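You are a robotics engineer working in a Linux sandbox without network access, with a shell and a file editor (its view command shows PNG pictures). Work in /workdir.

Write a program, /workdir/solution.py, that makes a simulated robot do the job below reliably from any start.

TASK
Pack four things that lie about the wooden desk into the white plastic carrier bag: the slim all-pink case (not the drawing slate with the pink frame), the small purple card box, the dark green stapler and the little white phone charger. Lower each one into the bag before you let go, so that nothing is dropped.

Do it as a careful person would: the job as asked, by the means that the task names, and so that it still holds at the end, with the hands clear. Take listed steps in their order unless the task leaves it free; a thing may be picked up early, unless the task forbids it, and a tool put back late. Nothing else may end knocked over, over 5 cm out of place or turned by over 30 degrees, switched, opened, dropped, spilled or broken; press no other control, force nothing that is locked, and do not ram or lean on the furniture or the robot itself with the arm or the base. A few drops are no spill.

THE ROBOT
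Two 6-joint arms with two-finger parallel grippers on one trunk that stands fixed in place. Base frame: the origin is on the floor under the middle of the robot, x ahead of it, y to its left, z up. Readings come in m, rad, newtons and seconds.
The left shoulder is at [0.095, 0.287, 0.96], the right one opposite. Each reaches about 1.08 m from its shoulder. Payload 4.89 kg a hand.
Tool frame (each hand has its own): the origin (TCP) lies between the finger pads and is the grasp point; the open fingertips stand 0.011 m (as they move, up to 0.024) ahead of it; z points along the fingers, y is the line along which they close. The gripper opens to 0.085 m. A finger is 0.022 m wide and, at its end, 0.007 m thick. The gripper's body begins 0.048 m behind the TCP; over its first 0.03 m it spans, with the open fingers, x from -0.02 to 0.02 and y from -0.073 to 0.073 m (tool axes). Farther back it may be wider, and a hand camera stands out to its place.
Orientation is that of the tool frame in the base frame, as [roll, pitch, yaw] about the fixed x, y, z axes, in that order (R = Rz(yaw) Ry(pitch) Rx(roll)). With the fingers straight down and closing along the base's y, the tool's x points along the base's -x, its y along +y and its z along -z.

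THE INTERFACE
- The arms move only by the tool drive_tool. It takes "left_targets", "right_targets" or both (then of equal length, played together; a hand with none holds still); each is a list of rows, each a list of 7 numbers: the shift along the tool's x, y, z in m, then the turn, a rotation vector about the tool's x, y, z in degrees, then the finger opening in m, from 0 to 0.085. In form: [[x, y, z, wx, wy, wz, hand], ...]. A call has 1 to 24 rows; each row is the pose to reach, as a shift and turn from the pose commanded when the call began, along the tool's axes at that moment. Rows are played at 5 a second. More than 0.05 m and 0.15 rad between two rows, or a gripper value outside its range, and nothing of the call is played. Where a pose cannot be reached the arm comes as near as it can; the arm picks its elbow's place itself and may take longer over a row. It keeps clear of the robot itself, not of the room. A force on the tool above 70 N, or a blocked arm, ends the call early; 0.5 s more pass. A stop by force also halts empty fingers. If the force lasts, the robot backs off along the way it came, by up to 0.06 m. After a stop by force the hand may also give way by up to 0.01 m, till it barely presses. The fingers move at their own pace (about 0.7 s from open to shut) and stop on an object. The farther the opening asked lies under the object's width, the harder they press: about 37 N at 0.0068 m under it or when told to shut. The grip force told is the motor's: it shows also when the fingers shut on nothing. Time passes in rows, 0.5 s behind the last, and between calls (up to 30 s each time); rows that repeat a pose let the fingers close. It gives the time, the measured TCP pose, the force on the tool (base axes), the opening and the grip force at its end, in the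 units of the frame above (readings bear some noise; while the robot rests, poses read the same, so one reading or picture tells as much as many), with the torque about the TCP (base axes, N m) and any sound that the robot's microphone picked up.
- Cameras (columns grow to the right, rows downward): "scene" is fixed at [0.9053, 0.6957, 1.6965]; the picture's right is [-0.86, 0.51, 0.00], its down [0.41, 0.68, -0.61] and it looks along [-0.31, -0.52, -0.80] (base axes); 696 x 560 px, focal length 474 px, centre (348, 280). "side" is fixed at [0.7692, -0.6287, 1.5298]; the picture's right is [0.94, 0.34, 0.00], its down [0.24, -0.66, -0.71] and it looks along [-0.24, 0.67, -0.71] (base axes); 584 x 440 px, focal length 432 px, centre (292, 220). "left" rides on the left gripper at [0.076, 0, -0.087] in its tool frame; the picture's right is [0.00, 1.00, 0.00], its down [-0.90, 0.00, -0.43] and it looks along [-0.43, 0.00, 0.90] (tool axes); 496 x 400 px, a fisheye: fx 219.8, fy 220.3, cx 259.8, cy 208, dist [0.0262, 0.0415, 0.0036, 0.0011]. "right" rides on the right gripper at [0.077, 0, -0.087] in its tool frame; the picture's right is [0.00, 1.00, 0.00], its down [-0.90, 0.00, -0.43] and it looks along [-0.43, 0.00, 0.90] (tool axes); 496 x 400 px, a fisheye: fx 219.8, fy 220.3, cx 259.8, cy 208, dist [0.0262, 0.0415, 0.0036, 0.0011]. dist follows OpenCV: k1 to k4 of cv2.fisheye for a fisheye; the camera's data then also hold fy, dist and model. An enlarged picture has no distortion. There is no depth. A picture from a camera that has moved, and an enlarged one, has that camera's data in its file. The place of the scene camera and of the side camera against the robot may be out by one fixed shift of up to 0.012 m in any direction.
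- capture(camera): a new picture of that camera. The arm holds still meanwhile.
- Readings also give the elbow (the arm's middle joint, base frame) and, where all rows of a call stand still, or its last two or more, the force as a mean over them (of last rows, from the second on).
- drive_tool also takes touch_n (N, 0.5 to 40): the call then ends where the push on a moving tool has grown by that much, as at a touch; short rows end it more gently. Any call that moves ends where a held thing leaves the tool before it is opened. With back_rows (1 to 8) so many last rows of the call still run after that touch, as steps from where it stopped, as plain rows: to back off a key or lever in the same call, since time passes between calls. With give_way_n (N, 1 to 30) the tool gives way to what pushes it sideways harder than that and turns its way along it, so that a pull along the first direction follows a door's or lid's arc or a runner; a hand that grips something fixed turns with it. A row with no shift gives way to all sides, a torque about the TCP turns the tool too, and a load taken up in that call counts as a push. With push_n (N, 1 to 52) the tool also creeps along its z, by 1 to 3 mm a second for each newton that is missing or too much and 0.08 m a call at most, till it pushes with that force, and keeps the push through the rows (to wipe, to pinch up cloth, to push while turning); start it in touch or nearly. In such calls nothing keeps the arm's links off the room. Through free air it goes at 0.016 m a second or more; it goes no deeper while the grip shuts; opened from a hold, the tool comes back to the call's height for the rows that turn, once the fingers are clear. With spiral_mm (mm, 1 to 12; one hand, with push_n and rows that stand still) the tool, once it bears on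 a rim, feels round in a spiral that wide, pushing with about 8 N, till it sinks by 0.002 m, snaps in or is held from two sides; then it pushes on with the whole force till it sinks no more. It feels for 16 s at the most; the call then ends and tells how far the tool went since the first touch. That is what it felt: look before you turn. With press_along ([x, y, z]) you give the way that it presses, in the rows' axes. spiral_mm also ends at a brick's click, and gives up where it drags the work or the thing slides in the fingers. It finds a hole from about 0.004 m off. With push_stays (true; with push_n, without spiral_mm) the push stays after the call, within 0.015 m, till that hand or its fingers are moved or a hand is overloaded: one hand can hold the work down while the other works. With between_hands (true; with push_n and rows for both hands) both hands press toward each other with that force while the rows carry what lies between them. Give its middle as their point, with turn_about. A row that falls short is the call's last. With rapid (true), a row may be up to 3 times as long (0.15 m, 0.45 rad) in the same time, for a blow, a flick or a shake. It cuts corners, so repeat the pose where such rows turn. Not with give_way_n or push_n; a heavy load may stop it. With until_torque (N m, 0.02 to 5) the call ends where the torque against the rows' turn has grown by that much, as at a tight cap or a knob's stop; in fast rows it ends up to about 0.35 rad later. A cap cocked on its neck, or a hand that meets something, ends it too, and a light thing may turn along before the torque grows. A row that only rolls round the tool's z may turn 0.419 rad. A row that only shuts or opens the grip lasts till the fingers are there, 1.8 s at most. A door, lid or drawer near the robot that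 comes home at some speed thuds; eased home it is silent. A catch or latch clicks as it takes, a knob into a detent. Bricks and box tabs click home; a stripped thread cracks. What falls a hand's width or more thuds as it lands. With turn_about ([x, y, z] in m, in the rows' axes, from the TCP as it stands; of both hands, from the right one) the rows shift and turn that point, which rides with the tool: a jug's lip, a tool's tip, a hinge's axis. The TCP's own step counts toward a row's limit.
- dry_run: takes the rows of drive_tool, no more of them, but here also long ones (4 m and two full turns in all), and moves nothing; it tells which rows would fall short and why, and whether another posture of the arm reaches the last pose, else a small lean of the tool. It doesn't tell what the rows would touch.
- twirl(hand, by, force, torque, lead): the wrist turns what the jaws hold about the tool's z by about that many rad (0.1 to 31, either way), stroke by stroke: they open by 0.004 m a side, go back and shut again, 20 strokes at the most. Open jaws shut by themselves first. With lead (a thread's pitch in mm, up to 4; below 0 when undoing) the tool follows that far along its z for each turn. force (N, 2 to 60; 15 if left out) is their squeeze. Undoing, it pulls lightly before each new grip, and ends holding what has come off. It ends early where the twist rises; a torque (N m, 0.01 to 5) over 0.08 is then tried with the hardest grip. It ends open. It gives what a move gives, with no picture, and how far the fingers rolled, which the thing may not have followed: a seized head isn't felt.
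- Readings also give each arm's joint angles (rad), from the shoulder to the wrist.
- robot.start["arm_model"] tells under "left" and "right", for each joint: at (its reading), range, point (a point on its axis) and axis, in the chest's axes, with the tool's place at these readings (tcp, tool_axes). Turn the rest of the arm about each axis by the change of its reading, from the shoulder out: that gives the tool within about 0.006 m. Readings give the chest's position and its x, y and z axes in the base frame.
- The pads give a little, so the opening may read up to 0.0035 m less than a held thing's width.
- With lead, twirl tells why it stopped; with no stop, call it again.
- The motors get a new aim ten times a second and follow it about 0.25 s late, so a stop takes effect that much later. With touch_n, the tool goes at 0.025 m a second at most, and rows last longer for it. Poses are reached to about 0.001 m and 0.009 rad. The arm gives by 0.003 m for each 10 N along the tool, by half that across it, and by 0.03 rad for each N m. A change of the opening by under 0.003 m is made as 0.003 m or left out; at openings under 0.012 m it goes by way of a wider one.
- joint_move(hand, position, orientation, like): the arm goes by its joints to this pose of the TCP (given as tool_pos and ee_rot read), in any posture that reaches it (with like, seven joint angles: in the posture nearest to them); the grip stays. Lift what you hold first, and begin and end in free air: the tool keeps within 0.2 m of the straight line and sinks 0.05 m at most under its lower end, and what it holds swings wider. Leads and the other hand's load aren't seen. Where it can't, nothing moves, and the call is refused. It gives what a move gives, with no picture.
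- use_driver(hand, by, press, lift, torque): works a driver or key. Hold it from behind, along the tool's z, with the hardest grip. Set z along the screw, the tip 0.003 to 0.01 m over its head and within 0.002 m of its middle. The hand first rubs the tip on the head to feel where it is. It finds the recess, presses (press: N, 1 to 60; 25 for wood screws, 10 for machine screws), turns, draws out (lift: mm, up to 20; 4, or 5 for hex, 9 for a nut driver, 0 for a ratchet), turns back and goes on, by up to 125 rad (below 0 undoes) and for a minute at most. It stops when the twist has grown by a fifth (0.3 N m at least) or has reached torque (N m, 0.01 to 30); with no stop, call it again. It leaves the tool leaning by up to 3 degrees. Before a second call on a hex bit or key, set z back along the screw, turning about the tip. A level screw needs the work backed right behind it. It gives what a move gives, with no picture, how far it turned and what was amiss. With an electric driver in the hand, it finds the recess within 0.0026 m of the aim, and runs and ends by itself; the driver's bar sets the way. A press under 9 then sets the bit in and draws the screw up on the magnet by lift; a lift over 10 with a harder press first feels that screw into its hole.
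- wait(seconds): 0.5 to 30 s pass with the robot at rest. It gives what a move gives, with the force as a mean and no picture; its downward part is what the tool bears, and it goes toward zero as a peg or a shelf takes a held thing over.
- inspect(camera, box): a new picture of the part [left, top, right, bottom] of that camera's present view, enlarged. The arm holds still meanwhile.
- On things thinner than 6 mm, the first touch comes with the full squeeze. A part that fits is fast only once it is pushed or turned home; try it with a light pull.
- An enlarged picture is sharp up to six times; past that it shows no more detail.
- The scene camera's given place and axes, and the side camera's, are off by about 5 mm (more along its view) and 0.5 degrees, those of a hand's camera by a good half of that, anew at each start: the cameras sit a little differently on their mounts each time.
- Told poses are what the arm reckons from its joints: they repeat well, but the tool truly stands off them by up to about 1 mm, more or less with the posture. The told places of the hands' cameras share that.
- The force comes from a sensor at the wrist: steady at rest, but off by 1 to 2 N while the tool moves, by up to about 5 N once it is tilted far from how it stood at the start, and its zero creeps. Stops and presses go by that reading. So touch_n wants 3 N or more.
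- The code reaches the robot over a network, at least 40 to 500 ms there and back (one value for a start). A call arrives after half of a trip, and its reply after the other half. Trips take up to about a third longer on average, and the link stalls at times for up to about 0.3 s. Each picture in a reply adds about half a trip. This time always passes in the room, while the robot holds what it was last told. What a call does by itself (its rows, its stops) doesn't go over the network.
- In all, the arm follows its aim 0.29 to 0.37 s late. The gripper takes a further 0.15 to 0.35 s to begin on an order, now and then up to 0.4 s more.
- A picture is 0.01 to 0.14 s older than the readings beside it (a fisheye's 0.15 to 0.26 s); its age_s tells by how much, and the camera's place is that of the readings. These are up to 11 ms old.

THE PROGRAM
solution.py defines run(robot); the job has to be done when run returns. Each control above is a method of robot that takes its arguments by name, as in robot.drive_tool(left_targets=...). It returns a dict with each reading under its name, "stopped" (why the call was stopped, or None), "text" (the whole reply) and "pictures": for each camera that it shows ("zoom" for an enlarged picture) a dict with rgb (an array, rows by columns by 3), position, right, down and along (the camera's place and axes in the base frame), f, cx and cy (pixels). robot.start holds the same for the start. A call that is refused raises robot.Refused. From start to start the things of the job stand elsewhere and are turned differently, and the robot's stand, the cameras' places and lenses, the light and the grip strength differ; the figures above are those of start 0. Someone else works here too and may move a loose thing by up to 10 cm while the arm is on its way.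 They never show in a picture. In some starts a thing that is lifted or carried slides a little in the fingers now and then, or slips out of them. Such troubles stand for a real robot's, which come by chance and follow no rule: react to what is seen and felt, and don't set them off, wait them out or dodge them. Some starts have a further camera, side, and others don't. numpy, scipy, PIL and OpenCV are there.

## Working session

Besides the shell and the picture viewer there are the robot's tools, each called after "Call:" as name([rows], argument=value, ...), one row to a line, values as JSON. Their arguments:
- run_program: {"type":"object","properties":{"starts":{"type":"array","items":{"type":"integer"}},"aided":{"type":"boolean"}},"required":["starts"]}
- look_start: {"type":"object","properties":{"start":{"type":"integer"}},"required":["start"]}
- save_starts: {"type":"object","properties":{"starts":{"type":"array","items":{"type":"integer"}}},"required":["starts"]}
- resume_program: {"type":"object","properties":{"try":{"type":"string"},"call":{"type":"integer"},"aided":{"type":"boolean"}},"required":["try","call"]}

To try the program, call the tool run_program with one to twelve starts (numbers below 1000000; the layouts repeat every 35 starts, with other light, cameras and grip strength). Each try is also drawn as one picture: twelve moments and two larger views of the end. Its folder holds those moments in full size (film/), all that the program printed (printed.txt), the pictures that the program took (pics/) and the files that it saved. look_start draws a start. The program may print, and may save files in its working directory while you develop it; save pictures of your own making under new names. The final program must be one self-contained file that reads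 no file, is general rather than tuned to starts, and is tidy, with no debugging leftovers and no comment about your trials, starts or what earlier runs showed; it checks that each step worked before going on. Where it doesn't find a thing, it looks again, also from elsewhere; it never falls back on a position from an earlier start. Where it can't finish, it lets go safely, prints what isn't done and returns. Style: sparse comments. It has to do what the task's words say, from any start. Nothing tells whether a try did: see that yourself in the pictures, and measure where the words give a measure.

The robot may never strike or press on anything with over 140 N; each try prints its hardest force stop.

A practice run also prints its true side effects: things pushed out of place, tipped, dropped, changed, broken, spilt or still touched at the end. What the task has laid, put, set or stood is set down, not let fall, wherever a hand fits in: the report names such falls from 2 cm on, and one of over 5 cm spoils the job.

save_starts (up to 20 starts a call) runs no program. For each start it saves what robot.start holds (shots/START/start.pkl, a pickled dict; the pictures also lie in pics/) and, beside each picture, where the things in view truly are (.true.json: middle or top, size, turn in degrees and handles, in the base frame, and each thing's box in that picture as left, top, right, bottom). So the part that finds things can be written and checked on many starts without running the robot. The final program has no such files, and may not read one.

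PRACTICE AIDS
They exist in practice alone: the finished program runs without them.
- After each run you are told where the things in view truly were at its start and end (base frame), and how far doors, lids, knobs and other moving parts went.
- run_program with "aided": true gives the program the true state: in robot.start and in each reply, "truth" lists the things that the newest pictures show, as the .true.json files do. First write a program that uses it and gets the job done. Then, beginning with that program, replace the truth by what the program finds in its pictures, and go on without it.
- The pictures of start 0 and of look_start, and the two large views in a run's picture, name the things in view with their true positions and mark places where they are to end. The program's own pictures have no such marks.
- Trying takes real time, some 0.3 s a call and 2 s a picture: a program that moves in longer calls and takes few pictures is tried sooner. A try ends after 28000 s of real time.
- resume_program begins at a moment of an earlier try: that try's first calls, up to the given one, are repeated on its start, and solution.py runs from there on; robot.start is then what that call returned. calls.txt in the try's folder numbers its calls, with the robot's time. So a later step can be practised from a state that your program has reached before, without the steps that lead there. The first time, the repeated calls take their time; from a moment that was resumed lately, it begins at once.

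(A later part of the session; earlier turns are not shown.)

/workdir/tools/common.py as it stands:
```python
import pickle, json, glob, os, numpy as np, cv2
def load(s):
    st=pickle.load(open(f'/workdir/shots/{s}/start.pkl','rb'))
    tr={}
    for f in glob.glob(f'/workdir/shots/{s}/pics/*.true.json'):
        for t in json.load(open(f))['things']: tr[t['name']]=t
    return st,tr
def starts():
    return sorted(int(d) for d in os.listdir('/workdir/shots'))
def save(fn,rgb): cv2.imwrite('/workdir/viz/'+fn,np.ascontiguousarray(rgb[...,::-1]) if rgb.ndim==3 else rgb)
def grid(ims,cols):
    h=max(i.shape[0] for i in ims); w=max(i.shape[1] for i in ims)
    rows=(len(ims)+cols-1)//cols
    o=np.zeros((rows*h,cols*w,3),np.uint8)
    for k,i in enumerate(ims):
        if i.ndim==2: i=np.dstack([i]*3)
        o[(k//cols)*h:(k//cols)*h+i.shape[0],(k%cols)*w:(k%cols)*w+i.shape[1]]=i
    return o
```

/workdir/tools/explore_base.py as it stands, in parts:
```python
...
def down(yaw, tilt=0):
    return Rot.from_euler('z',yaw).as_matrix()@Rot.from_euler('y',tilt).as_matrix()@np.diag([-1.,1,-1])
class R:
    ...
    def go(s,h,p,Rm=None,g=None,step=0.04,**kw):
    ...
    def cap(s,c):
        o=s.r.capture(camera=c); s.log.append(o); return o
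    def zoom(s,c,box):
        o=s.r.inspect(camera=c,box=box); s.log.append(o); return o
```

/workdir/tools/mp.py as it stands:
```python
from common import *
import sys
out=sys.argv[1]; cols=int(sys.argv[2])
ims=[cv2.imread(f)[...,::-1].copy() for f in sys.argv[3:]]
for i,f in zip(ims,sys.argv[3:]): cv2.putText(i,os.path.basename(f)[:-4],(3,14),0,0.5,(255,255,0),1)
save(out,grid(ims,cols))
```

View /workdir/viz/a.png

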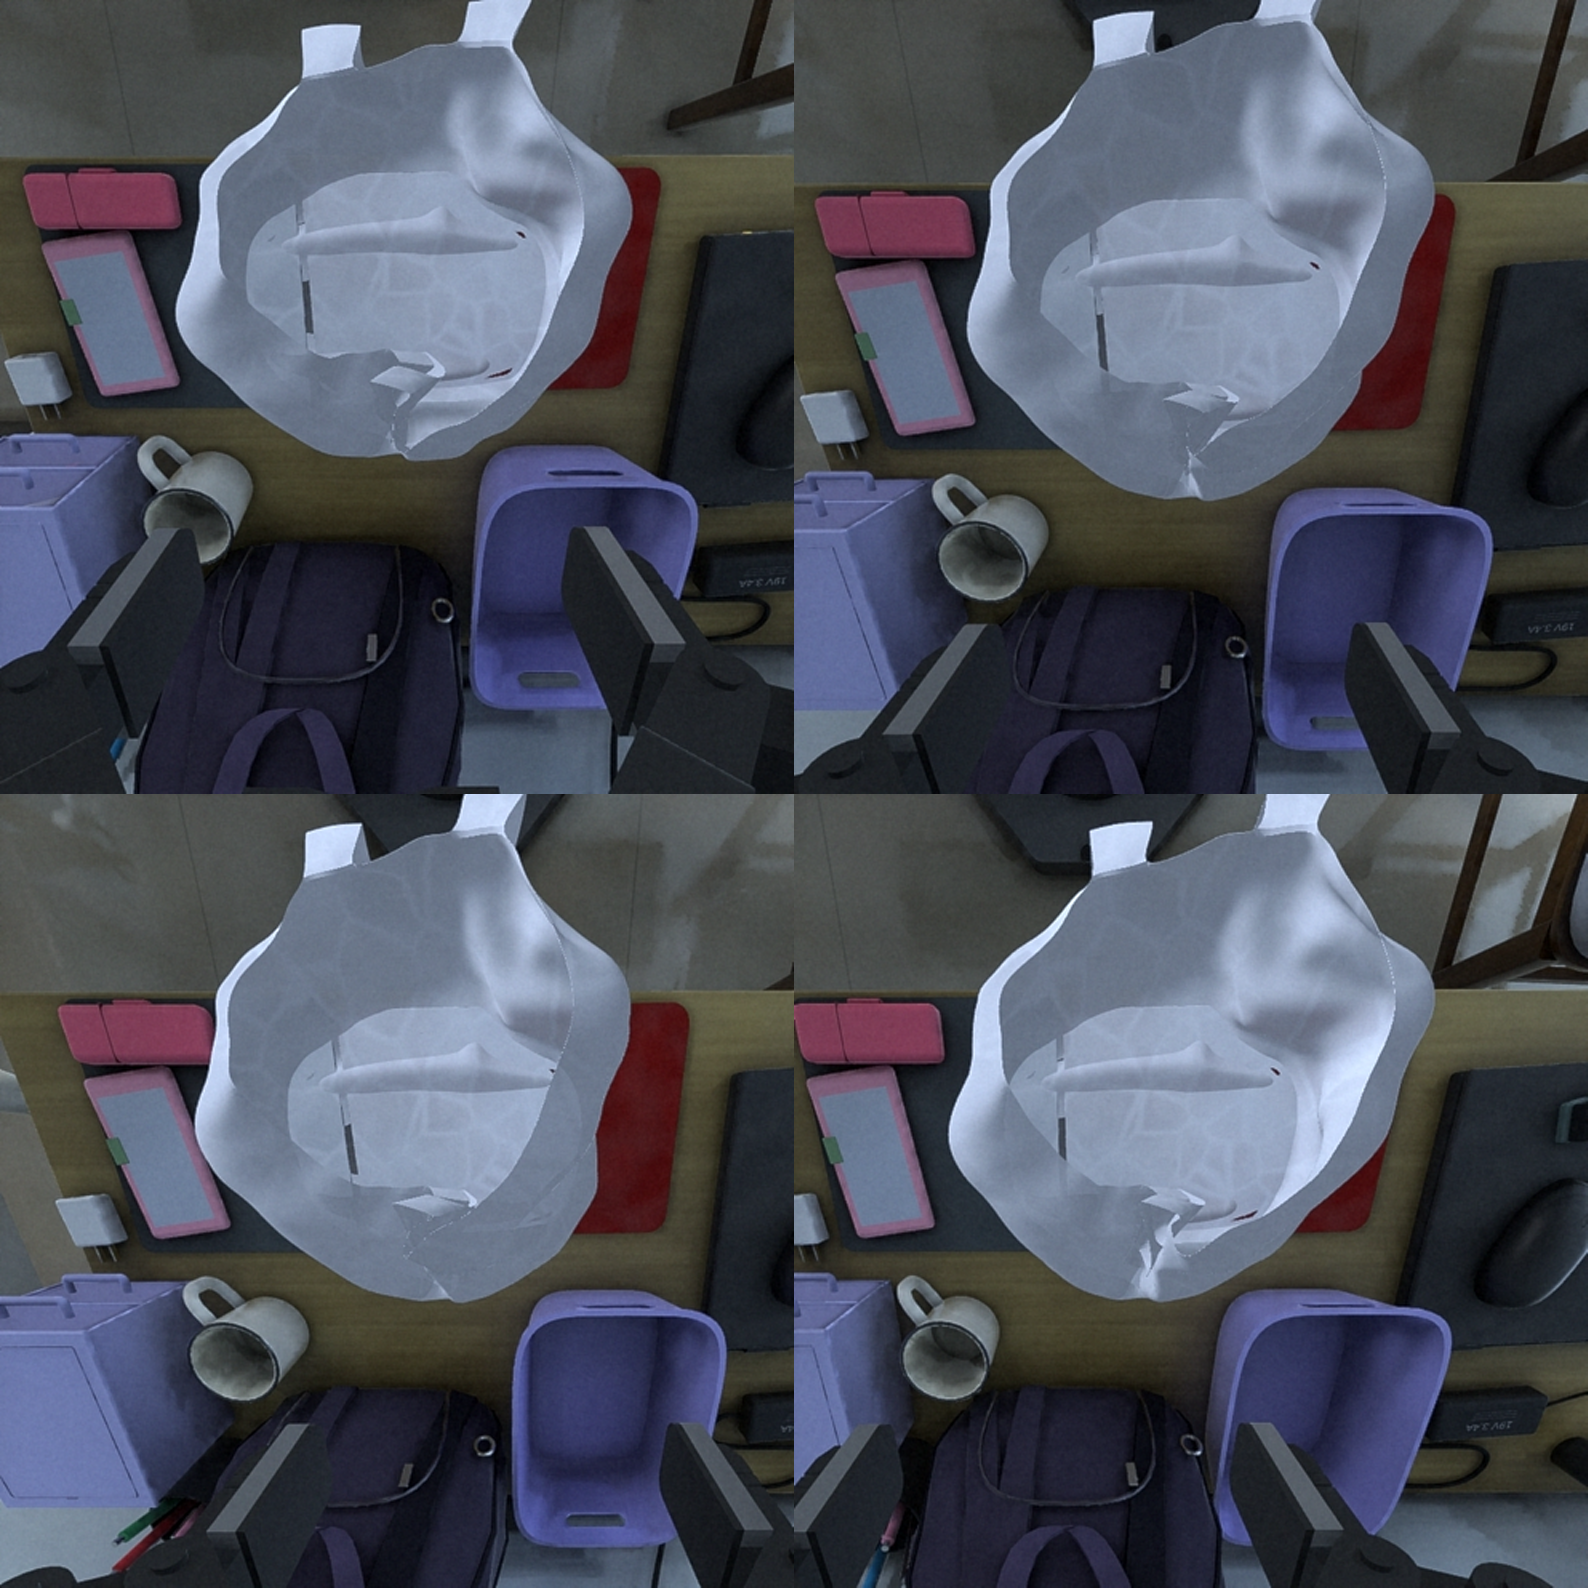

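View /workdir/runs/003_start0/film.png

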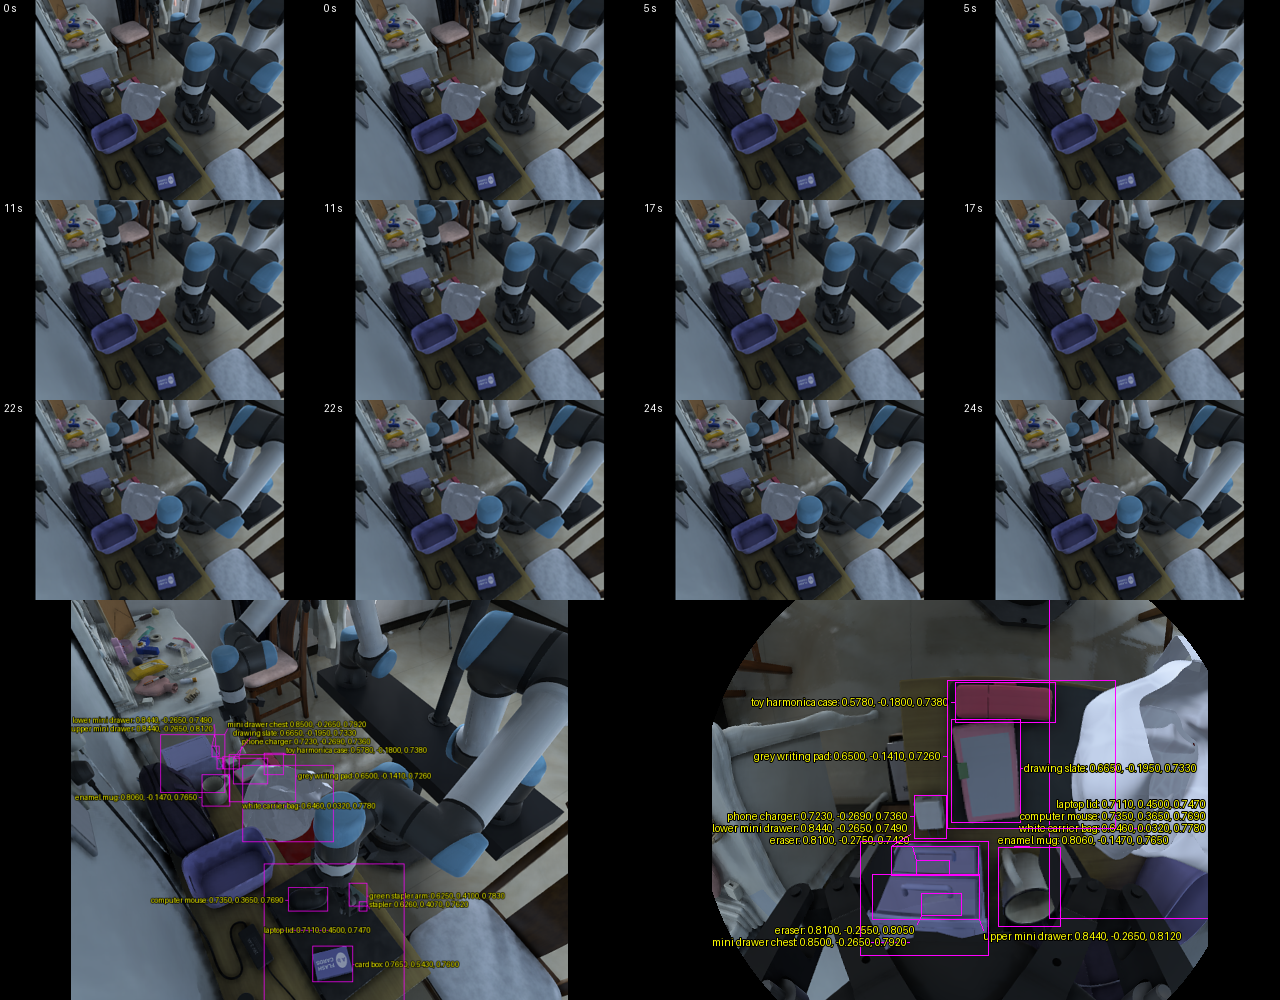

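```bash
cd /workdir/tools; cat >> common.py <<'E'
def project(pic,P):
    P=np.asarray(P,float); d=P-np.asarray(pic['position'])
    x=d@np.asarray(pic['right']); y=d@np.asarray(pic['down']); z=d@np.asarray(pic['along'])
    if pic.get('model')=='fisheye':
        r=np.hypot(x,y)+1e-12; t=np.arctan2(r,z); k=pic['dist']
        td=t*(1+k[0]*t**2+k[1]*t**4+k[2]*t**6+k[3]*t**8)
        return np.stack([pic['f']*td*x/r+pic['cx'],pic['fy']*td*y/r+pic['cy']],-1)
    z=np.maximum(z,1e-6)
    return np.stack([pic['f']*x/z+pic['cx'],pic.get('fy',pic['f'])*y/z+pic['cy']],-1)
def ray(pic,uv):
    uv=np.asarray(uv,float)
    x=(uv[...,0]-pic['cx'])/pic['f']; y=(uv[...,1]-pic['cy'])/pic.get('fy',pic['f'])
    if pic.get('model')=='fisheye':
        td=np.hypot(x,y)+1e-12; t=td.copy(); k=pic['dist']
        for _ in range(20): t=t-(t*(1+k[0]*t**2+k[1]*t**4+k[2]*t**6+k[3]*t**8)-td)/(1+3*k[0]*t**2+5*k[1]*t**4+7*k[2]*t**6+9*k[3]*t**8)
        x,y,z=x/td*np.sin(t),y/td*np.sin(t),np.cos(t)
    else: z=np.ones_like(x)
    d=x[...,None]*np.asarray(pic['right'])+y[...,None]*np.asarray(pic['down'])+z[...,None]*np.asarray(pic['along'])
    return d/np.linalg.norm(d,axis=-1,keepdims=True)
def onz(pic,uv,z):
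    d=ray(pic,uv); p=np.asarray(pic['position'])
    return p+d*((z-p[2])/d[...,2])[...,None]
def tri(obs):
    A=np.zeros((3,3)); b=np.zeros(3)
    for pic,uv in obs:
        d=ray(pic,np.array(uv,float)); M=np.eye(3)-np.outer(d,d); A+=M; b+=M@np.asarray(pic['position'])
    return np.linalg.solve(A,b)
def ortho(pic,x0,x1,y0,y1,z,res=0.001,gridl=0.05):
    X,Y=np.meshgrid(np.arange(x0,x1,res),np.arange(y0,y1,res),indexing='ij')
    uv=project(pic,np.dstack([X,Y,np.full_like(X,z)])).astype(np.float32)
    im=cv2.remap(pic['rgb'],uv[...,0]-.5,uv[...,1]-.5,cv2.INTER_LINEAR)
    if gridl:
        ov=im.copy()
        for x in np.arange(np.ceil(x0/gridl)*gridl,x1,gridl):
            r=int(round((x-x0)/res)); cv2.line(ov,(0,r),(im.shape[1],r),(255,255,0),1); cv2.putText(im,f'{x:.2f}',(0,r),0,0.4,(255,255,0)); cv2.putText(ov,f'{x:.2f}',(0,r),0,0.4,(255,255,0))
        for y in np.arange(np.ceil(y0/gridl)*gridl,y1,gridl):
            c=int(round((y-y0)/res)); cv2.line(ov,(c,0),(c,im.shape[0]),(255,255,0),1); cv2.putText(im,f'{y:.2f}',(c,10),0,0.4,(255,255,0)); cv2.putText(ov,f'{y:.2f}',(c,10),0,0.4,(255,255,0))
        im=cv2.addWeighted(im,0.75,ov,0.25,0)
    return im
def lp(fn):
    p=json.load(open(fn[:-4]+'.json')); p['rgb']=cv2.imread(fn)[...,::-1].copy(); return p
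E
python3 - <<'E'
from common import *
P=[lp(f'../runs/003_start0/pics/{n}_zoom.png') for n in ['003','006','008','011']]
o=[(0,0),(794,0),(0,794),(794,794)]
def T(name,pts):
    obs=[(P[k],((u-o[k][0])/1.6,(v-o[k][1])/1.6)) for k,(u,v) in enumerate(pts)]
    X=tri(obs); print(name,X.round(3),[np.round(project(p,X)-uv,1) for p,uv in obs])
T('handle tip L',[(371,379),(1165,398),(393,1204),(1141,1196)])
T('handle tip R',[(445,372),(1240,397),(477,1202),(1205,1203)])
T('near handle1 root',[(300,82),(1092,68),(303,878),(1090,876)])
T('near handle2 root',[(512,50),(1312,22),(515,845),(1317,830)])
T('rim left',[(222,268),(1012,272),(232,1083),(1002,1058)])
T('rim fold',[(308,352),(1108,378),(352,1187),(1060,1160)])
T('ridge peak',[(441,208),(1235,236),(480,1042),(1203,1043)])
T('red dot',[(521,235),(1314,265),(552,1071),(1277,1071)])
T('far crease',[(404,455),(1193,493),(440,1298),(1150,1298)])
ims=[ortho(P[1],0.45,0.85,-0.18,0.24,z,0.0007) for z in (0.728,0.80,0.84,0.88)]
save('a.png',grid(ims,2))
E
```

```text
handle tip L [0.683 0.013 0.831] [array([-0.3,  0.4]), array([-0.6, -0.8]), array([ 0.4, -1.9]), array([0.3, 2.4])]
handle tip R [0.689 0.067 0.791] [array([ 0.2, -0.3]), array([-0.4,  0.8]), array([-0.1,  0.3]), array([ 0.3, -0.9])]
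near handle1 root [ 0.517 -0.022  0.818] [array([ 0.2, -1.4]), array([-0.3,  0. ]), array([-0.5,  0.7]), array([0.6, 0.9])]
near handle2 root [0.505 0.092 0.83 ] [array([ 1.8, -1.6]), array([0.5, 2.5]), array([-2. , -4.3]), array([-1.4,  4. ])]
rim left [ 0.611 -0.071  0.847] [array([-0.8, -0.5]), array([-0.9, -2.9]), array([-2. , -5.6]), array([2.3, 9.2])]
rim fold [ 0.674 -0.037  0.769] [array([ 0.5, -4.3]), array([-3.3, -2.1]), array([-3.8, -4.8]), array([ 5.6, 11.4])]
ridge peak [0.579 0.066 0.727] [array([ 1.5, -0.6]), array([ 1.4, -0. ]), array([-1.8,  1. ]), array([-1. , -0.3])]
red dot [0.598 0.124 0.737] [array([-0.4,  0.4]), array([ 0.2, -0.4]), array([0.3, 0.3]), array([ 0. , -0.4])]
far crease [0.769 0.033 0.77 ] [array([-2.5,  1.7]), array([0.5, 0.8]), array([ 1.6, -1. ]), array([ 0.4, -1.5])]
```

View /workdir/viz/a.png

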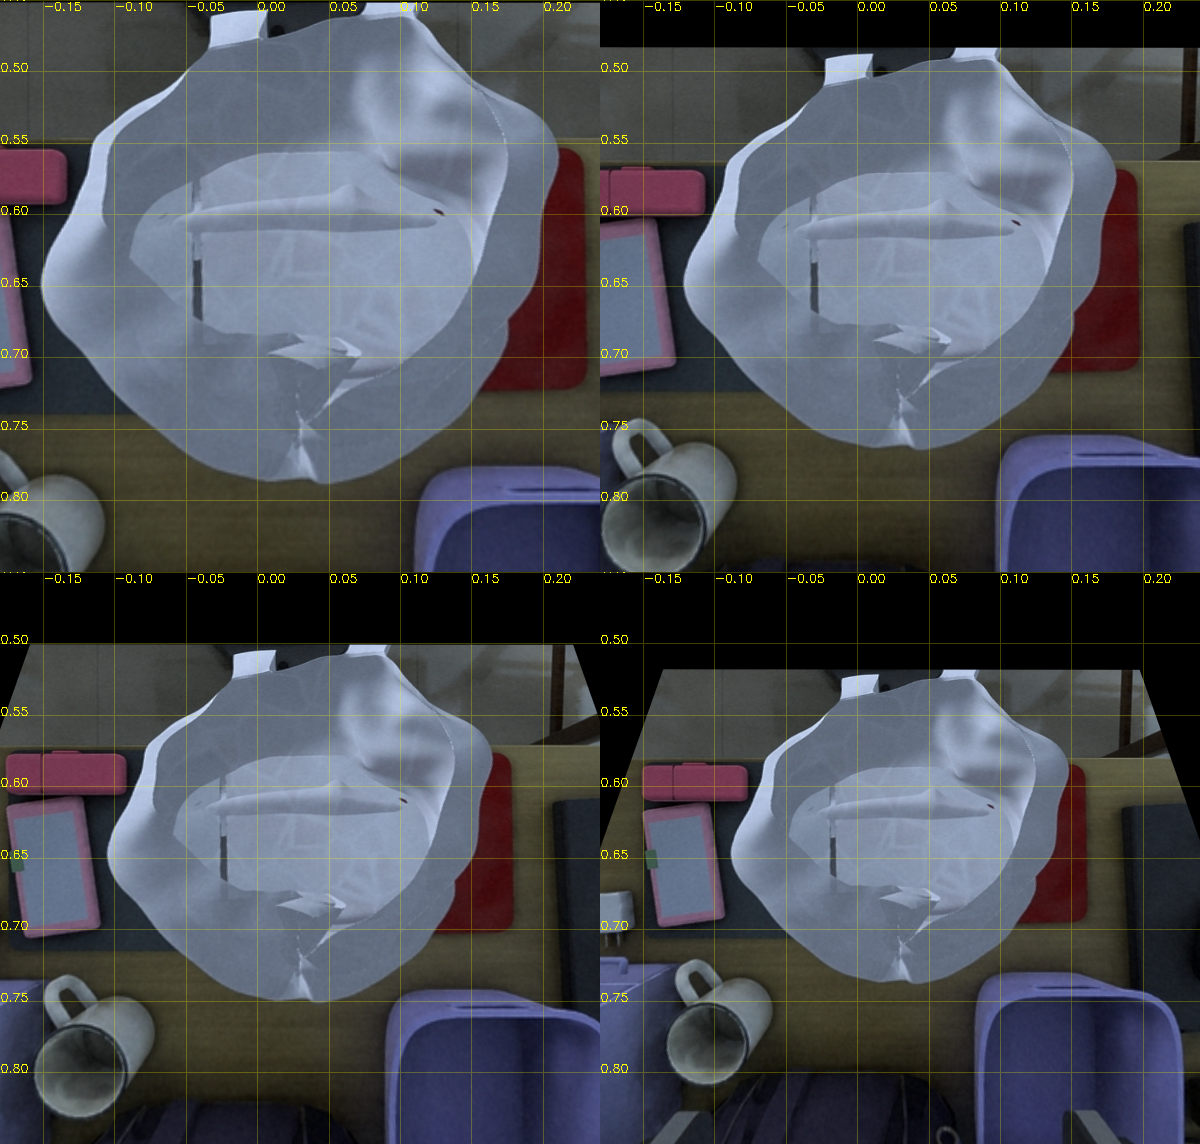

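```bash
cd /workdir; cat tools/explore_base.py > solution.py; cat >> solution.py <<'E'
def tip(w): return 0.011+(np.sqrt(0.0571**2-(w/2-0.005)**2)-0.043)*0.94
def run(robot):
    r=R(robot)
    T={t['name']:t for t in robot.start['truth']}
    off=np.array(T['white carrier bag']['centre'])-[0.646,0.032,0.778]; off[2]=0
    park={'left':[0.55,0.45,1.05],'right':[0.55,-0.33,1.05]}
    for h in park: r.go(h,park[h],down(0))
    plan=[('card box','left',0,0.06,0,[0.625,0.062],0.728),('toy harmonica case','right',0,0.039,-0.03,[0.62,-0.002],0.728),
          ('stapler','left',0,0.03,0,[0.625,0.062],0.748),('phone charger','right',90,0.034,0,[0.62,-0.002],0.748)]
    for name,h,dy,w,shift,spot,floor in plan:
        t=T[name]; yaw=np.radians(t['yaw']+dy); ax=np.array([np.cos(yaw),np.sin(yaw),0]); c=np.array(t['centre'])+ax*shift
        if name=='phone charger': c=c-ax*0.008
        yaw=(yaw+np.pi/2+0.01)%np.pi-np.pi/2-0.01
        z0=t['foot_top_z'][0]; z=z0+tip(w)+0.003
        print('=====',name,c,yaw)
        Rg=down(yaw,-0.15 if name=='phone charger' else 0)
        r.go(h,[c[0],c[1],0.95],Rg,g=min(w+0.018,0.085))
        r.go(h,[c[0],c[1],z+0.06]); r.cap(h); r.zoom(h,[160,110,360,310])
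        r.go(h,[c[0],c[1],z+0.025])
        o=r.go(h,[c[0],c[1],z],touch_n=4); r.cap(h)
        if name=='phone charger': r.zoom('side',[250,250,420,420])
        o=r.go(h,r.p[h],g=0.0); print(o[h+'_gripper_force'])
        o=r.go(h,[c[0],c[1],0.93]); print(o[h+'_gripper_force'],o[h+'_ft_torque']); r.cap(h)
        o=robot.wait(seconds=0.6); print('wait',o[h+'_force'])
        s=np.array(spot)+off[:2]+[abs(shift),0]
        Rp=down(0,-0.15 if name=='phone charger' else 0)
        r.go(h,[s[0],s[1],0.93],Rp); r.cap(h)
        r.go(h,[s[0],s[1],0.86])
        o=r.go(h,[s[0],s[1],floor+z-z0-0.01],touch_n=3); print('expected',floor+z-z0)
        r.cap(h); r.zoom('side',[240,130,440,330]); r.zoom('scene',[200,170,400,370])
        o=r.go(h,r.p[h],g=min(w+0.012,0.085))
        o=r.go(h,[s[0],s[1],0.86],step=0.02)
        o=r.go(h,[0.70+off[0],0.03+off[1],1.05],down(0)); o=r.zoom(h,[130,30,390,290])
        for t in o['truth']:
            if t['name'] in [p[0] for p in plan]+['white carrier bag']: print(t)
        r.go(h,park[h],down(0),g=0.085)
E
```

```text
(no output)
```

Call:
run_program(starts=[0], aided=true)

```text
start 0: the program ran to its end; ended at 163 s after 95 calls; force stops 0; side effects: none; picture: runs/004_start0/film.png
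truly, at the start (base frame, m): toy harmonica case middle [0.578, -0.18, 0.738], turned -90.0 degrees; white carrier bag middle [0.646, 0.032, 0.778]; card box middle [0.765, 0.543, 0.76], turned -18.0 degrees; stapler middle [0.626, 0.407, 0.762], turned 106.0 degrees; phone charger middle [0.723, -0.269, 0.736], turned -85.0 degrees; green stapler arm middle [0.625, 0.41, 0.783], turned to -0.0 degrees (shut 0.0, open 6.0); computer mouse middle [0.735, 0.365, 0.769], turned 70.0 degrees; laptop lid middle [0.711, 0.45, 0.747], turned to -0.0 degrees (shut 0.0, open 125.0); laptop middle [0.715, 0.45, 0.733], turned -87.0 degrees
truly, at the end (base frame, m): toy harmonica case middle [0.681, -0.001, 0.741], turned -1.0 degrees; white carrier bag middle [0.646, 0.036, 0.761]; card box middle [0.617, 0.067, 0.74], turned 1.0 degrees; stapler middle [0.699, 0.071, 0.754], turned -171.0 degrees; phone charger middle [0.616, 0.0, 0.755], turned -93.0 degrees; laptop lid middle [0.711, 0.45, 0.747], turned to -0.0 degrees (shut 0.0, open 125.0); computer mouse middle [0.735, 0.365, 0.769], turned 70.0 degrees; laptop middle [0.715, 0.45, 0.733], turned -87.0 degrees; drawing slate middle [0.665, -0.195, 0.733], turned -82.0 degrees; eraser middle [0.81, -0.255, 0.805], turned -75.0 degrees; upper mini drawer middle [0.844, -0.265, 0.812], slid to 0.0 (shut 0.0, open 0.105); grey writing pad middle [0.65, -0.141, 0.726], turned -90.0 degrees; mini drawer chest middle [0.85, -0.265, 0.792], turned -90.0 degrees; lower mini drawer middle [0.844, -0.265, 0.749], slid to 0.0 (shut 0.0, open 0.105); enamel mug middle [0.806, -0.147, 0.765], turned -150.0 degrees
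truly, parts that move: green stapler arm turns from 0 (shut) to 6 (open) degrees: -0 at the start, -0 to -0 on the way, -0 at the end; laptop lid turns from 0 (shut) to 125 (open) degrees: -0 at the start, -0 to -0 on the way, -0 at the end; upper mini drawer slides from 0 (shut) to 105 (open) mm: 0 at the start, 0 to 0 on the way, 0 at the end; lower mini drawer slides from 0 (shut) to 105 (open) mm: 0 at the start, 0 to 0 on the way, 0 at the end; keyboard tray slides from 0 (shut) to 240 (open) mm: 0 at the start, 0 to 0 on the way, 0 at the end; top desk drawer slides from 0 (shut) to 292 (open) mm: 0 at the start, 0 to 0 on the way, 0 at the end; torch button slides from 0 (shut) to 2 (open) mm: -0 at the start, -0 to -0 on the way, -0 at the end
3.14] F [-0.2, -0.3, -0.2] w 0.0339 t 143.5 []
right -> [ 0.62  -0.002  0.86 ] at [0.6212, -0.0026, 0.8596] [-3.138, 0.148, 3.14] F [-0.6, 0.2, 0.0] w 0.0339 t 145.7 []
STOP time: 150.4
left_tool_pos: [0.5503, 0.4507, 1.049]
left_ee_rot: [-3.136, -0.003, -3.141]
left_force: [0.1, -0.1, 0.3]
left_ft_torque: [0.01, 0.03, 0.02]
left_grip_width: 0.0851
left_gripper_force: 0.0
left_joint angles: [-0.34, -0.016, 0.0, 1.827, 1.806, 1.567, -0.34]
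left_elbow: [0.056, 0.4109, 1.385]
right_tool_pos: [0.6215, -0.002, 0.7767]
right_ee_rot: [-3.138, 0.15, 3.14]
right_force: [-0.6, -0.2, 1.7]
right_ft_torque: [0.03, -0.11, 0.02]
right_grip_width: 0.0339
right_gripper_force: 36.8
right_joint angles: [0.473, 0.723, 0.0, 1.63, 2.485, 1.642, 0.469]
right_elbow: [0.307, -0.2858, 1.2791]
right joints allow a turn about the tool's z of: [2.443, -3.491]
chest position: [-0.0, -0.0001, 0.9599]
chest axes: [[1.0, 0.0, 0.0001], [0.0, 1.0, 0.0], [-0.0001, 0.0, 1.0]]
stopped in row 3 (right hand): the force on the tool changed by as much as was asked; the commanded pose now lies on the row's line, as far along as the tool got
right -> [ 0.62   -0.002   0.7641] at [0.6215, -0.002, 0.7767] [-3.138, 0.15, 3.14] F [-0.6, -0.2, 1.7] w 0.0339 t 150.4 []
expected 0.7740553263543924
right -> [ 0.6215 -0.002   0.7767] at [0.6215, -0.0019, 0.7762] [-3.138, 0.15, 3.14] F [-0.4, 0.3, 0.1] w 0.0459 t 154.2 []
right -> [ 0.62  -0.002  0.86 ] at [0.6195, -0.0029, 0.8596] [-3.138, 0.15, 3.14] F [-0.6, -0.1, -0.3] w 0.0459 t 156.3 []
right -> [0.7  0.03 1.05] at [0.6994, 0.0297, 1.0497] [3.14, -0.003, 3.138] F [-0.3, 0.0, -0.4] w 0.0459 t 158.7 []
{'name': 'toy harmonica case', 'centre': [0.681, -0.001, 0.741], 'size': [0.105, 0.039, 0.02], 'yaw': -1.0, 'tilt': 2, 'foot_top_z': [0.729, 0.753]}
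{'name': 'white carrier bag', 'centre': [0.646, 0.036, 0.761], 'corners': [[0.758, 0.121, 0.744], [0.556, 0.153, 0.798], [0.566, -0.078, 0.781], [0.744, -0.062, 0.766]], 'top_z': 0.83}
{'name': 'card box', 'centre': [0.617, 0.067, 0.74], 'size': [0.09, 0.06, 0.02], 'yaw': 1.0, 'tilt': 0, 'foot_top_z': [0.73, 0.75]}
{'name': 'stapler', 'centre': [0.699, 0.071, 0.754], 'size': [0.118, 0.03, 0.024], 'yaw': -171.0, 'tilt': 14, 'foot_top_z': [0.728, 0.78]}
{'name': 'phone charger', 'centre': [0.616, 0.0, 0.755], 'size': [0.034, 0.056, 0.022], 'yaw': -93.0, 'tilt': 36, 'foot_top_z': [0.729, 0.78]}
right -> [ 0.55 -0.33  1.05] at [0.5477, -0.3297, 1.0496] [3.136, -0.002, 3.138] F [-0.1, 0.0, -0.1] w 0.0848 t 162.6 []
```

```bash
cd /workdir; grep -vE '^(left_|right_|chest|right joints|left joints)' runs/004_start0/printed.txt | cut -c1-220; ls runs/004_start0/pics/*.png | wc -l; cd tools; python3 mp.py a.png 4 $(ls ../runs/004_start0/pics/*.png | grep -v 000_ | head -16);  python3 mp.py b.png 4 $(ls ../runs/004_start0/pics/*.png | grep -v 000_ | tail -n +17)
```

```text
left -> [0.55 0.45 1.05] at [0.5501, 0.4497, 1.0501] [-3.142, -0.001, -3.14] F [0.0, -0.3, 0.1] w 0.0851 t 1.6 []
right -> [ 0.55 -0.33  1.05] at [0.5498, -0.3302, 1.0499] [3.138, 0.0, -3.142] F [0.0, -0.3, -0.1] w 0.0851 t 4.1 []
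===== card box [0.765 0.543 0.76 ] -0.3141592653589793
left -> [0.765 0.543 0.95 ] at [0.7651, 0.5425, 0.9498] [-3.136, -0.002, 2.828] F [-0.1, -0.3, 0.1] w 0.0784 t 6.6 []
left -> [0.765  0.543  0.8318] at [0.765, 0.543, 0.8324] [-3.138, 0.0, 2.828] F [0.1, -0.1, 0.6] w 0.0784 t 8.3 []
left -> [0.765  0.543  0.7968] at [0.7649, 0.5423, 0.797] [-3.138, 0.0, 2.828] F [0.4, 0.4, 0.6] w 0.0784 t 11.0 []
left -> [0.765  0.543  0.7718] at [0.7651, 0.5432, 0.7716] [-3.138, 0.0, 2.828] F [0.5, -0.3, 0.2] w 0.0784 t 13.1 []
left -> [0.765  0.543  0.7718] at [0.7652, 0.5432, 0.772] [-3.138, 0.002, 2.827] F [0.3, 0.0, 0.7] w 0.0599 t 16.3 []
37.0
left -> [0.765 0.543 0.93 ] at [0.7649, 0.5429, 0.9301] [-3.138, 0.002, 2.827] F [0.3, -0.8, -0.5] w 0.0599 t 18.3 []
36.6 [0.12, 0.05, 0.0]
wait [0.4, -0.6, -0.8]
left -> [0.625 0.062 0.93 ] at [0.6257, 0.0614, 0.9298] [-3.14, -0.005, 3.138] F [0.5, 0.2, -0.5] w 0.0599 t 24.2 []
left -> [0.625 0.062 0.86 ] at [0.6256, 0.0616, 0.8603] [-3.14, 0.003, -3.14] F [-0.1, -0.7, -0.3] w 0.0599 t 26.4 []
STOP time: 32.1
stopped in row 4 (left hand): the force on the tool changed by as much as was asked; the commanded pose now lies on the row's line, as far along as the tool got
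left -> [0.625  0.062  0.7398] at [0.6259, 0.0616, 0.7511] [-3.14, 0.002, -3.14] F [0.4, 0.3, -0.4] w 0.0599 t 32.1 []
expected 0.7498360698358248
left -> [0.6259 0.0616 0.7511] at [0.626, 0.0616, 0.7514] [-3.138, 0.002, -3.14] F [0.3, 0.2, 0.4] w 0.072 t 35.8 []
left -> [0.625 0.062 0.86 ] at [0.6249, 0.0625, 0.8603] [-3.138, 0.003, -3.14] F [0.8, 0.0, 0.0] w 0.072 t 38.2 []
left -> [0.7  0.03 1.05] at [0.6997, 0.0292, 1.0493] [3.14, -0.004, -3.14] F [0.1, -0.1, -0.3] w 0.072 t 40.5 []
{'name': 'toy harmonica case', 'centre': [0.579, -0.18, 0.738], 'size': [0.105, 0.039, 0.02], 'yaw': -90.0, 'tilt': 0, 'foot_top_z': [0.728, 0.748]}
{'name': 'white carrier bag', 'centre': [0.643, 0.033, 0.775], 'corners': [[0.788, 0.013, 0.745], [0.676, 0.175, 0.77], [0.484, 0.104, 0.816], [0.649, -0.118, 0.805]], 'top_z': 0.894}
{'name': 'card box', 'centre': [0.626, 0.062, 0.74], 'size': [0.09, 0.06, 0.02], 'yaw': 0.0, 'tilt': 0, 'foot_top_z': [0.73, 0.75]}
{'name': 'stapler', 'centre': [0.626, 0.407, 0.762], 'size': [0.118, 0.03, 0.024], 'yaw': 106.0, 'tilt': 0, 'foot_top_z': [0.75, 0.774]}
{'name': 'phone charger', 'centre': [0.723, -0.269, 0.736], 'size': [0.034, 0.056, 0.022], 'yaw': -85.0, 'tilt': 0, 'foot_top_z': [0.725, 0.747]}
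left -> [0.55 0.45 1.05] at [0.5499, 0.4496, 1.0506] [-3.14, -0.002, -3.14] F [0.3, 0.0, -0.2] w 0.0851 t 44.6 []
===== toy harmonica case [ 0.578 -0.15   0.738] -1.5707963267948966
right -> [ 0.578 -0.15   0.95 ] at [0.5774, -0.1495, 0.9497] [-3.142, -0.003, 1.567] F [-0.4, -0.1, 0.1] w 0.0571 t 48.1 []
right -> [ 0.578  -0.15    0.8135] at [0.5786, -0.1495, 0.814] [-3.14, -0.002, 1.569] F [-0.1, -0.2, -0.1] w 0.0571 t 50.0 []
right -> [ 0.578  -0.15    0.7785] at [0.578, -0.1495, 0.7787] [-3.14, -0.002, 1.569] F [-0.3, 0.1, -0.1] w 0.0571 t 52.5 []
right -> [ 0.578  -0.15    0.7535] at [0.5784, -0.1501, 0.7537] [-3.14, -0.002, 1.569] F [-0.2, -0.1, 0.4] w 0.0571 t 54.7 []
right -> [ 0.578  -0.15    0.7535] at [0.5784, -0.1501, 0.754] [-3.142, -0.002, 1.569] F [-0.4, 0.0, 0.6] w 0.0364 t 57.9 []
36.7
right -> [ 0.578 -0.15   0.93 ] at [0.5779, -0.15, 0.9304] [-3.14, -0.002, 1.569] F [0.0, -0.3, -0.6] w 0.0364 t 60.1 []
36.8 [0.07, 0.0, 0.0]
wait [0.0, -0.4, -0.6]
right -> [ 0.65  -0.002  0.93 ] at [0.6501, -0.0021, 0.9305] [3.138, 0.0, 3.136] F [-0.2, -0.2, -0.6] w 0.0364 t 65.7 []
right -> [ 0.65  -0.002  0.86 ] at [0.65, -0.002, 0.8602] [3.139, 0.0, -3.14] F [-0.2, -0.1, -0.4] w 0.0361 t 67.9 []
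STOP time: 73.4
stopped in row 3 (right hand): the force on the tool changed by as much as was asked; the commanded pose now lies on the row's line, as far along as the tool got
right -> [ 0.65   -0.002   0.7435] at [0.6503, -0.0021, 0.7567] [3.139, 0.002, -3.14] F [0.2, -0.4, 0.5] w 0.0361 t 73.4 []
expected 0.7534945584205432
right -> [ 0.6503 -0.0021  0.7567] at [0.6503, -0.0022, 0.7569] [3.139, 0.0, -3.14] F [0.0, -0.5, 0.1] w 0.0507 t 77.2 []
right -> [ 0.65  -0.002  0.86 ] at [0.65, -0.0021, 0.8604] [3.139, 0.0, -3.14] F [-0.2, -0.2, -0.2] w 0.0507 t 79.5 []
right -> [0.7  0.03 1.05] at [0.7003, 0.031, 1.0495] [-3.138, -0.002, 3.135] F [-0.3, 0.0, -0.3] w 0.0507 t 81.6 []
{'name': 'toy harmonica case', 'centre': [0.68, 0.0, 0.741], 'size': [0.105, 0.039, 0.02], 'yaw': 1.0, 'tilt': 2, 'foot_top_z': [0.729, 0.753]}
{'name': 'white carrier bag', 'centre': [0.644, 0.034, 0.765], 'corners': [[0.746, -0.067, 0.758], [0.743, 0.13, 0.763], [0.489, 0.106, 0.817], [0.568, -0.081, 0.771]], 'top_z': 0.853}
{'name': 'card box', 'centre': [0.625, 0.067, 0.74], 'size': [0.09, 0.06, 0.02], 'yaw': 0.0, 'tilt': 0, 'foot_top_z': [0.73, 0.75]}
{'name': 'stapler', 'centre': [0.626, 0.407, 0.762], 'size': [0.118, 0.03, 0.024], 'yaw': 106.0, 'tilt': 0, 'foot_top_z': [0.75, 0.774]}
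{'name': 'phone charger', 'centre': [0.723, -0.269, 0.736], 'size': [0.034, 0.056, 0.022], 'yaw': -85.0, 'tilt': 0, 'foot_top_z': [0.725, 0.747]}
right -> [ 0.55 -0.33  1.05] at [0.5491, -0.3291, 1.0509] [-3.14, 0.002, 3.135] F [-0.2, 0.0, -0.2] w 0.0848 t 85.3 []
===== stapler [0.626 0.407 0.762] -1.291543646475804
left -> [0.626 0.407 0.95 ] at [0.6263, 0.4065, 0.9503] [-3.135, -0.002, 1.857] F [-0.2, -0.1, 0.2] w 0.0479 t 88.5 []
left -> [0.626  0.407  0.8364] at [0.6254, 0.4065, 0.8367] [-3.134, -0.002, 1.848] F [0.1, 0.0, 1.0] w 0.0479 t 90.2 []
left -> [0.626  0.407  0.8014] at [0.6253, 0.4066, 0.8022] [-3.136, -0.002, 1.849] F [0.4, -0.5, -0.1] w 0.0479 t 92.8 []
left -> [0.626  0.407  0.7764] at [0.6255, 0.4066, 0.7768] [-3.136, -0.002, 1.849] F [0.1, -0.2, 0.2] w 0.0479 t 95.0 []
left -> [0.626  0.407  0.7764] at [0.6256, 0.4066, 0.7769] [-3.136, -0.002, 1.849] F [-0.4, -0.4, 0.2] w 0.0305 t 98.3 []
36.6
left -> [0.626 0.407 0.93 ] at [0.6258, 0.4066, 0.9308] [-3.136, -0.003, 1.849] F [-0.1, -0.5, -1.4] w 0.0305 t 100.2 []
36.8 [0.14, 0.03, 0.01]
wait [0.0, -0.5, -1.9]
left -> [0.625 0.062 0.93 ] at [0.6254, 0.0612, 0.9303] [-3.138, -0.004, -3.14] F [0.3, 0.0, -1.5] w 0.0305 t 105.6 []
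left -> [0.625 0.062 0.86 ] at [0.6249, 0.0617, 0.8602] [3.14, 0.0, -3.14] F [0.6, 0.0, -0.8] w 0.0305 t 107.7 []
STOP time: 112.5
stopped in row 3 (left hand): the force on the tool changed by as much as was asked; the commanded pose now lies on the row's line, as far along as the tool got
left -> [0.625  0.062  0.7644] at [0.6254, 0.0615, 0.7778] [3.138, 0.0, -3.14] F [-0.5, -0.4, 2.1] w 0.0305 t 112.5 []
expected 0.774424472520785
left -> [0.6254 0.0615 0.7778] at [0.6254, 0.0617, 0.778] [3.138, 0.0, -3.14] F [0.1, 0.1, 0.1] w 0.0423 t 116.0 []
left -> [0.625 0.062 0.86 ] at [0.625, 0.0622, 0.8595] [3.138, 0.0, -3.14] F [-0.3, -0.4, 0.2] w 0.0423 t 118.1 []
left -> [0.7  0.03 1.05] at [0.7002, 0.031, 1.0498] [-3.137, -0.003, -3.14] F [-0.4, -1.0, 0.3] w 0.0423 t 120.5 []
{'name': 'toy harmonica case', 'centre': [0.68, 0.0, 0.741], 'size': [0.105, 0.039, 0.02], 'yaw': 0.0, 'tilt': 2, 'foot_top_z': [0.729, 0.753]}
{'name': 'white carrier bag', 'centre': [0.647, 0.035, 0.759], 'corners': [[0.757, 0.121, 0.745], [0.554, 0.149, 0.8], [0.568, -0.089, 0.792], [0.744, -0.063, 0.766]], 'top_z': 0.83}
{'name': 'card box', 'centre': [0.619, 0.067, 0.74], 'size': [0.09, 0.06, 0.02], 'yaw': 2.0, 'tilt': 0, 'foot_top_z': [0.73, 0.75]}
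{'name': 'stapler', 'centre': [0.699, 0.07, 0.754], 'size': [0.118, 0.03, 0.024], 'yaw': -170.0, 'tilt': 14, 'foot_top_z': [0.728, 0.781]}
{'name': 'phone charger', 'centre': [0.723, -0.269, 0.736], 'size': [0.034, 0.056, 0.022], 'yaw': -85.0, 'tilt': 0, 'foot_top_z': [0.725, 0.747]}
left -> [0.55 0.45 1.05] at [0.5504, 0.4511, 1.0488] [-3.135, -0.002, 3.141] F [0.0, -0.4, 0.7] w 0.0851 t 124.6 []
===== phone charger [ 0.71503044 -0.26969725  0.736     ] 0.08726646259971639
right -> [ 0.715  -0.2697  0.95  ] at [0.7143, -0.2698, 0.951] [-3.138, 0.146, -3.059] F [-0.8, -0.1, 0.6] w 0.0521 t 126.9 []
right -> [ 0.715  -0.2697  0.8111] at [0.7149, -0.2702, 0.8119] [-3.14, 0.148, -3.059] F [-0.4, 0.1, 0.1] w 0.0521 t 128.8 []
right -> [ 0.715  -0.2697  0.7761] at [0.7145, -0.2704, 0.7768] [-3.14, 0.148, -3.059] F [-0.4, 0.1, 0.3] w 0.0521 t 131.4 []
right -> [ 0.715  -0.2697  0.7511] at [0.7146, -0.2705, 0.7524] [-3.14, 0.148, -3.059] F [-0.4, 0.1, 0.4] w 0.0521 t 133.5 []
right -> [ 0.715  -0.2697  0.7511] at [0.7145, -0.2705, 0.7524] [-3.14, 0.148, -3.059] F [-0.4, -0.1, 0.6] w 0.0339 t 136.5 []
36.8
right -> [ 0.715  -0.2697  0.93  ] at [0.7144, -0.2699, 0.9309] [-3.14, 0.148, -3.059] F [-0.8, 0.2, -0.6] w 0.0339 t 138.7 []
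36.7 [-0.04, -0.14, -0.01]
wait [-0.5, 0.1, -0.6]
right -> [ 0.62  -0.002  0.93 ] at [0.6215, -0.0015, 0.93] [-3.138, 0.148, 3.14] F [-0.2, -0.3, -0.2] w 0.0339 t 143.5 []
right -> [ 0.62  -0.002  0.86 ] at [0.6212, -0.0026, 0.8596] [-3.138, 0.148, 3.14] F [-0.6, 0.2, 0.0] w 0.0339 t 145.7 []
STOP time: 150.4
stopped in row 3 (right hand): the force on the tool changed by as much as was asked; the commanded pose now lies on the row's line, as far along as the tool got
right -> [ 0.62   -0.002   0.7641] at [0.6215, -0.002, 0.7767] [-3.138, 0.15, 3.14] F [-0.6, -0.2, 1.7] w 0.0339 t 150.4 []
expected 0.7740553263543924
right -> [ 0.6215 -0.002   0.7767] at [0.6215, -0.0019, 0.7762] [-3.138, 0.15, 3.14] F [-0.4, 0.3, 0.1] w 0.0459 t 154.2 []
right -> [ 0.62  -0.002  0.86 ] at [0.6195, -0.0029, 0.8596] [-3.138, 0.15, 3.14] F [-0.6, -0.1, -0.3] w 0.0459 t 156.3 []
right -> [0.7  0.03 1.05] at [0.6994, 0.0297, 1.0497] [3.14, -0.003, 3.138] F [-0.3, 0.0, -0.4] w 0.0459 t 158.7 []
{'name': 'toy harmonica case', 'centre': [0.681, -0.001, 0.741], 'size': [0.105, 0.039, 0.02], 'yaw': -1.0, 'tilt': 2, 'foot_top_z': [0.729, 0.753]}
{'name': 'white carrier bag', 'centre': [0.646, 0.036, 0.761], 'corners': [[0.758, 0.121, 0.744], [0.556, 0.153, 0.798], [0.566, -0.078, 0.781], [0.744, -0.062, 0.766]], 'top_z': 0.83}
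{'name': 'card box', 'centre': [0.617, 0.067, 0.74], 'size': [0.09, 0.06, 0.02], 'yaw': 1.0, 'tilt': 0, 'foot_top_z': [0.73, 0.75]}
{'name': 'stapler', 'centre': [0.699, 0.071, 0.754], 'size': [0.118, 0.03, 0.024], 'yaw': -171.0, 'tilt': 14, 'foot_top_z': [0.728, 0.78]}
{'name': 'phone charger', 'centre': [0.616, 0.0, 0.755], 'size': [0.034, 0.056, 0.022], 'yaw': -93.0, 'tilt': 36, 'foot_top_z': [0.729, 0.78]}
right -> [ 0.55 -0.33  1.05] at [0.5477, -0.3297, 1.0496] [3.136, -0.002, 3.138] F [-0.1, 0.0, -0.1] w 0.0848 t 162.6 []
41
```

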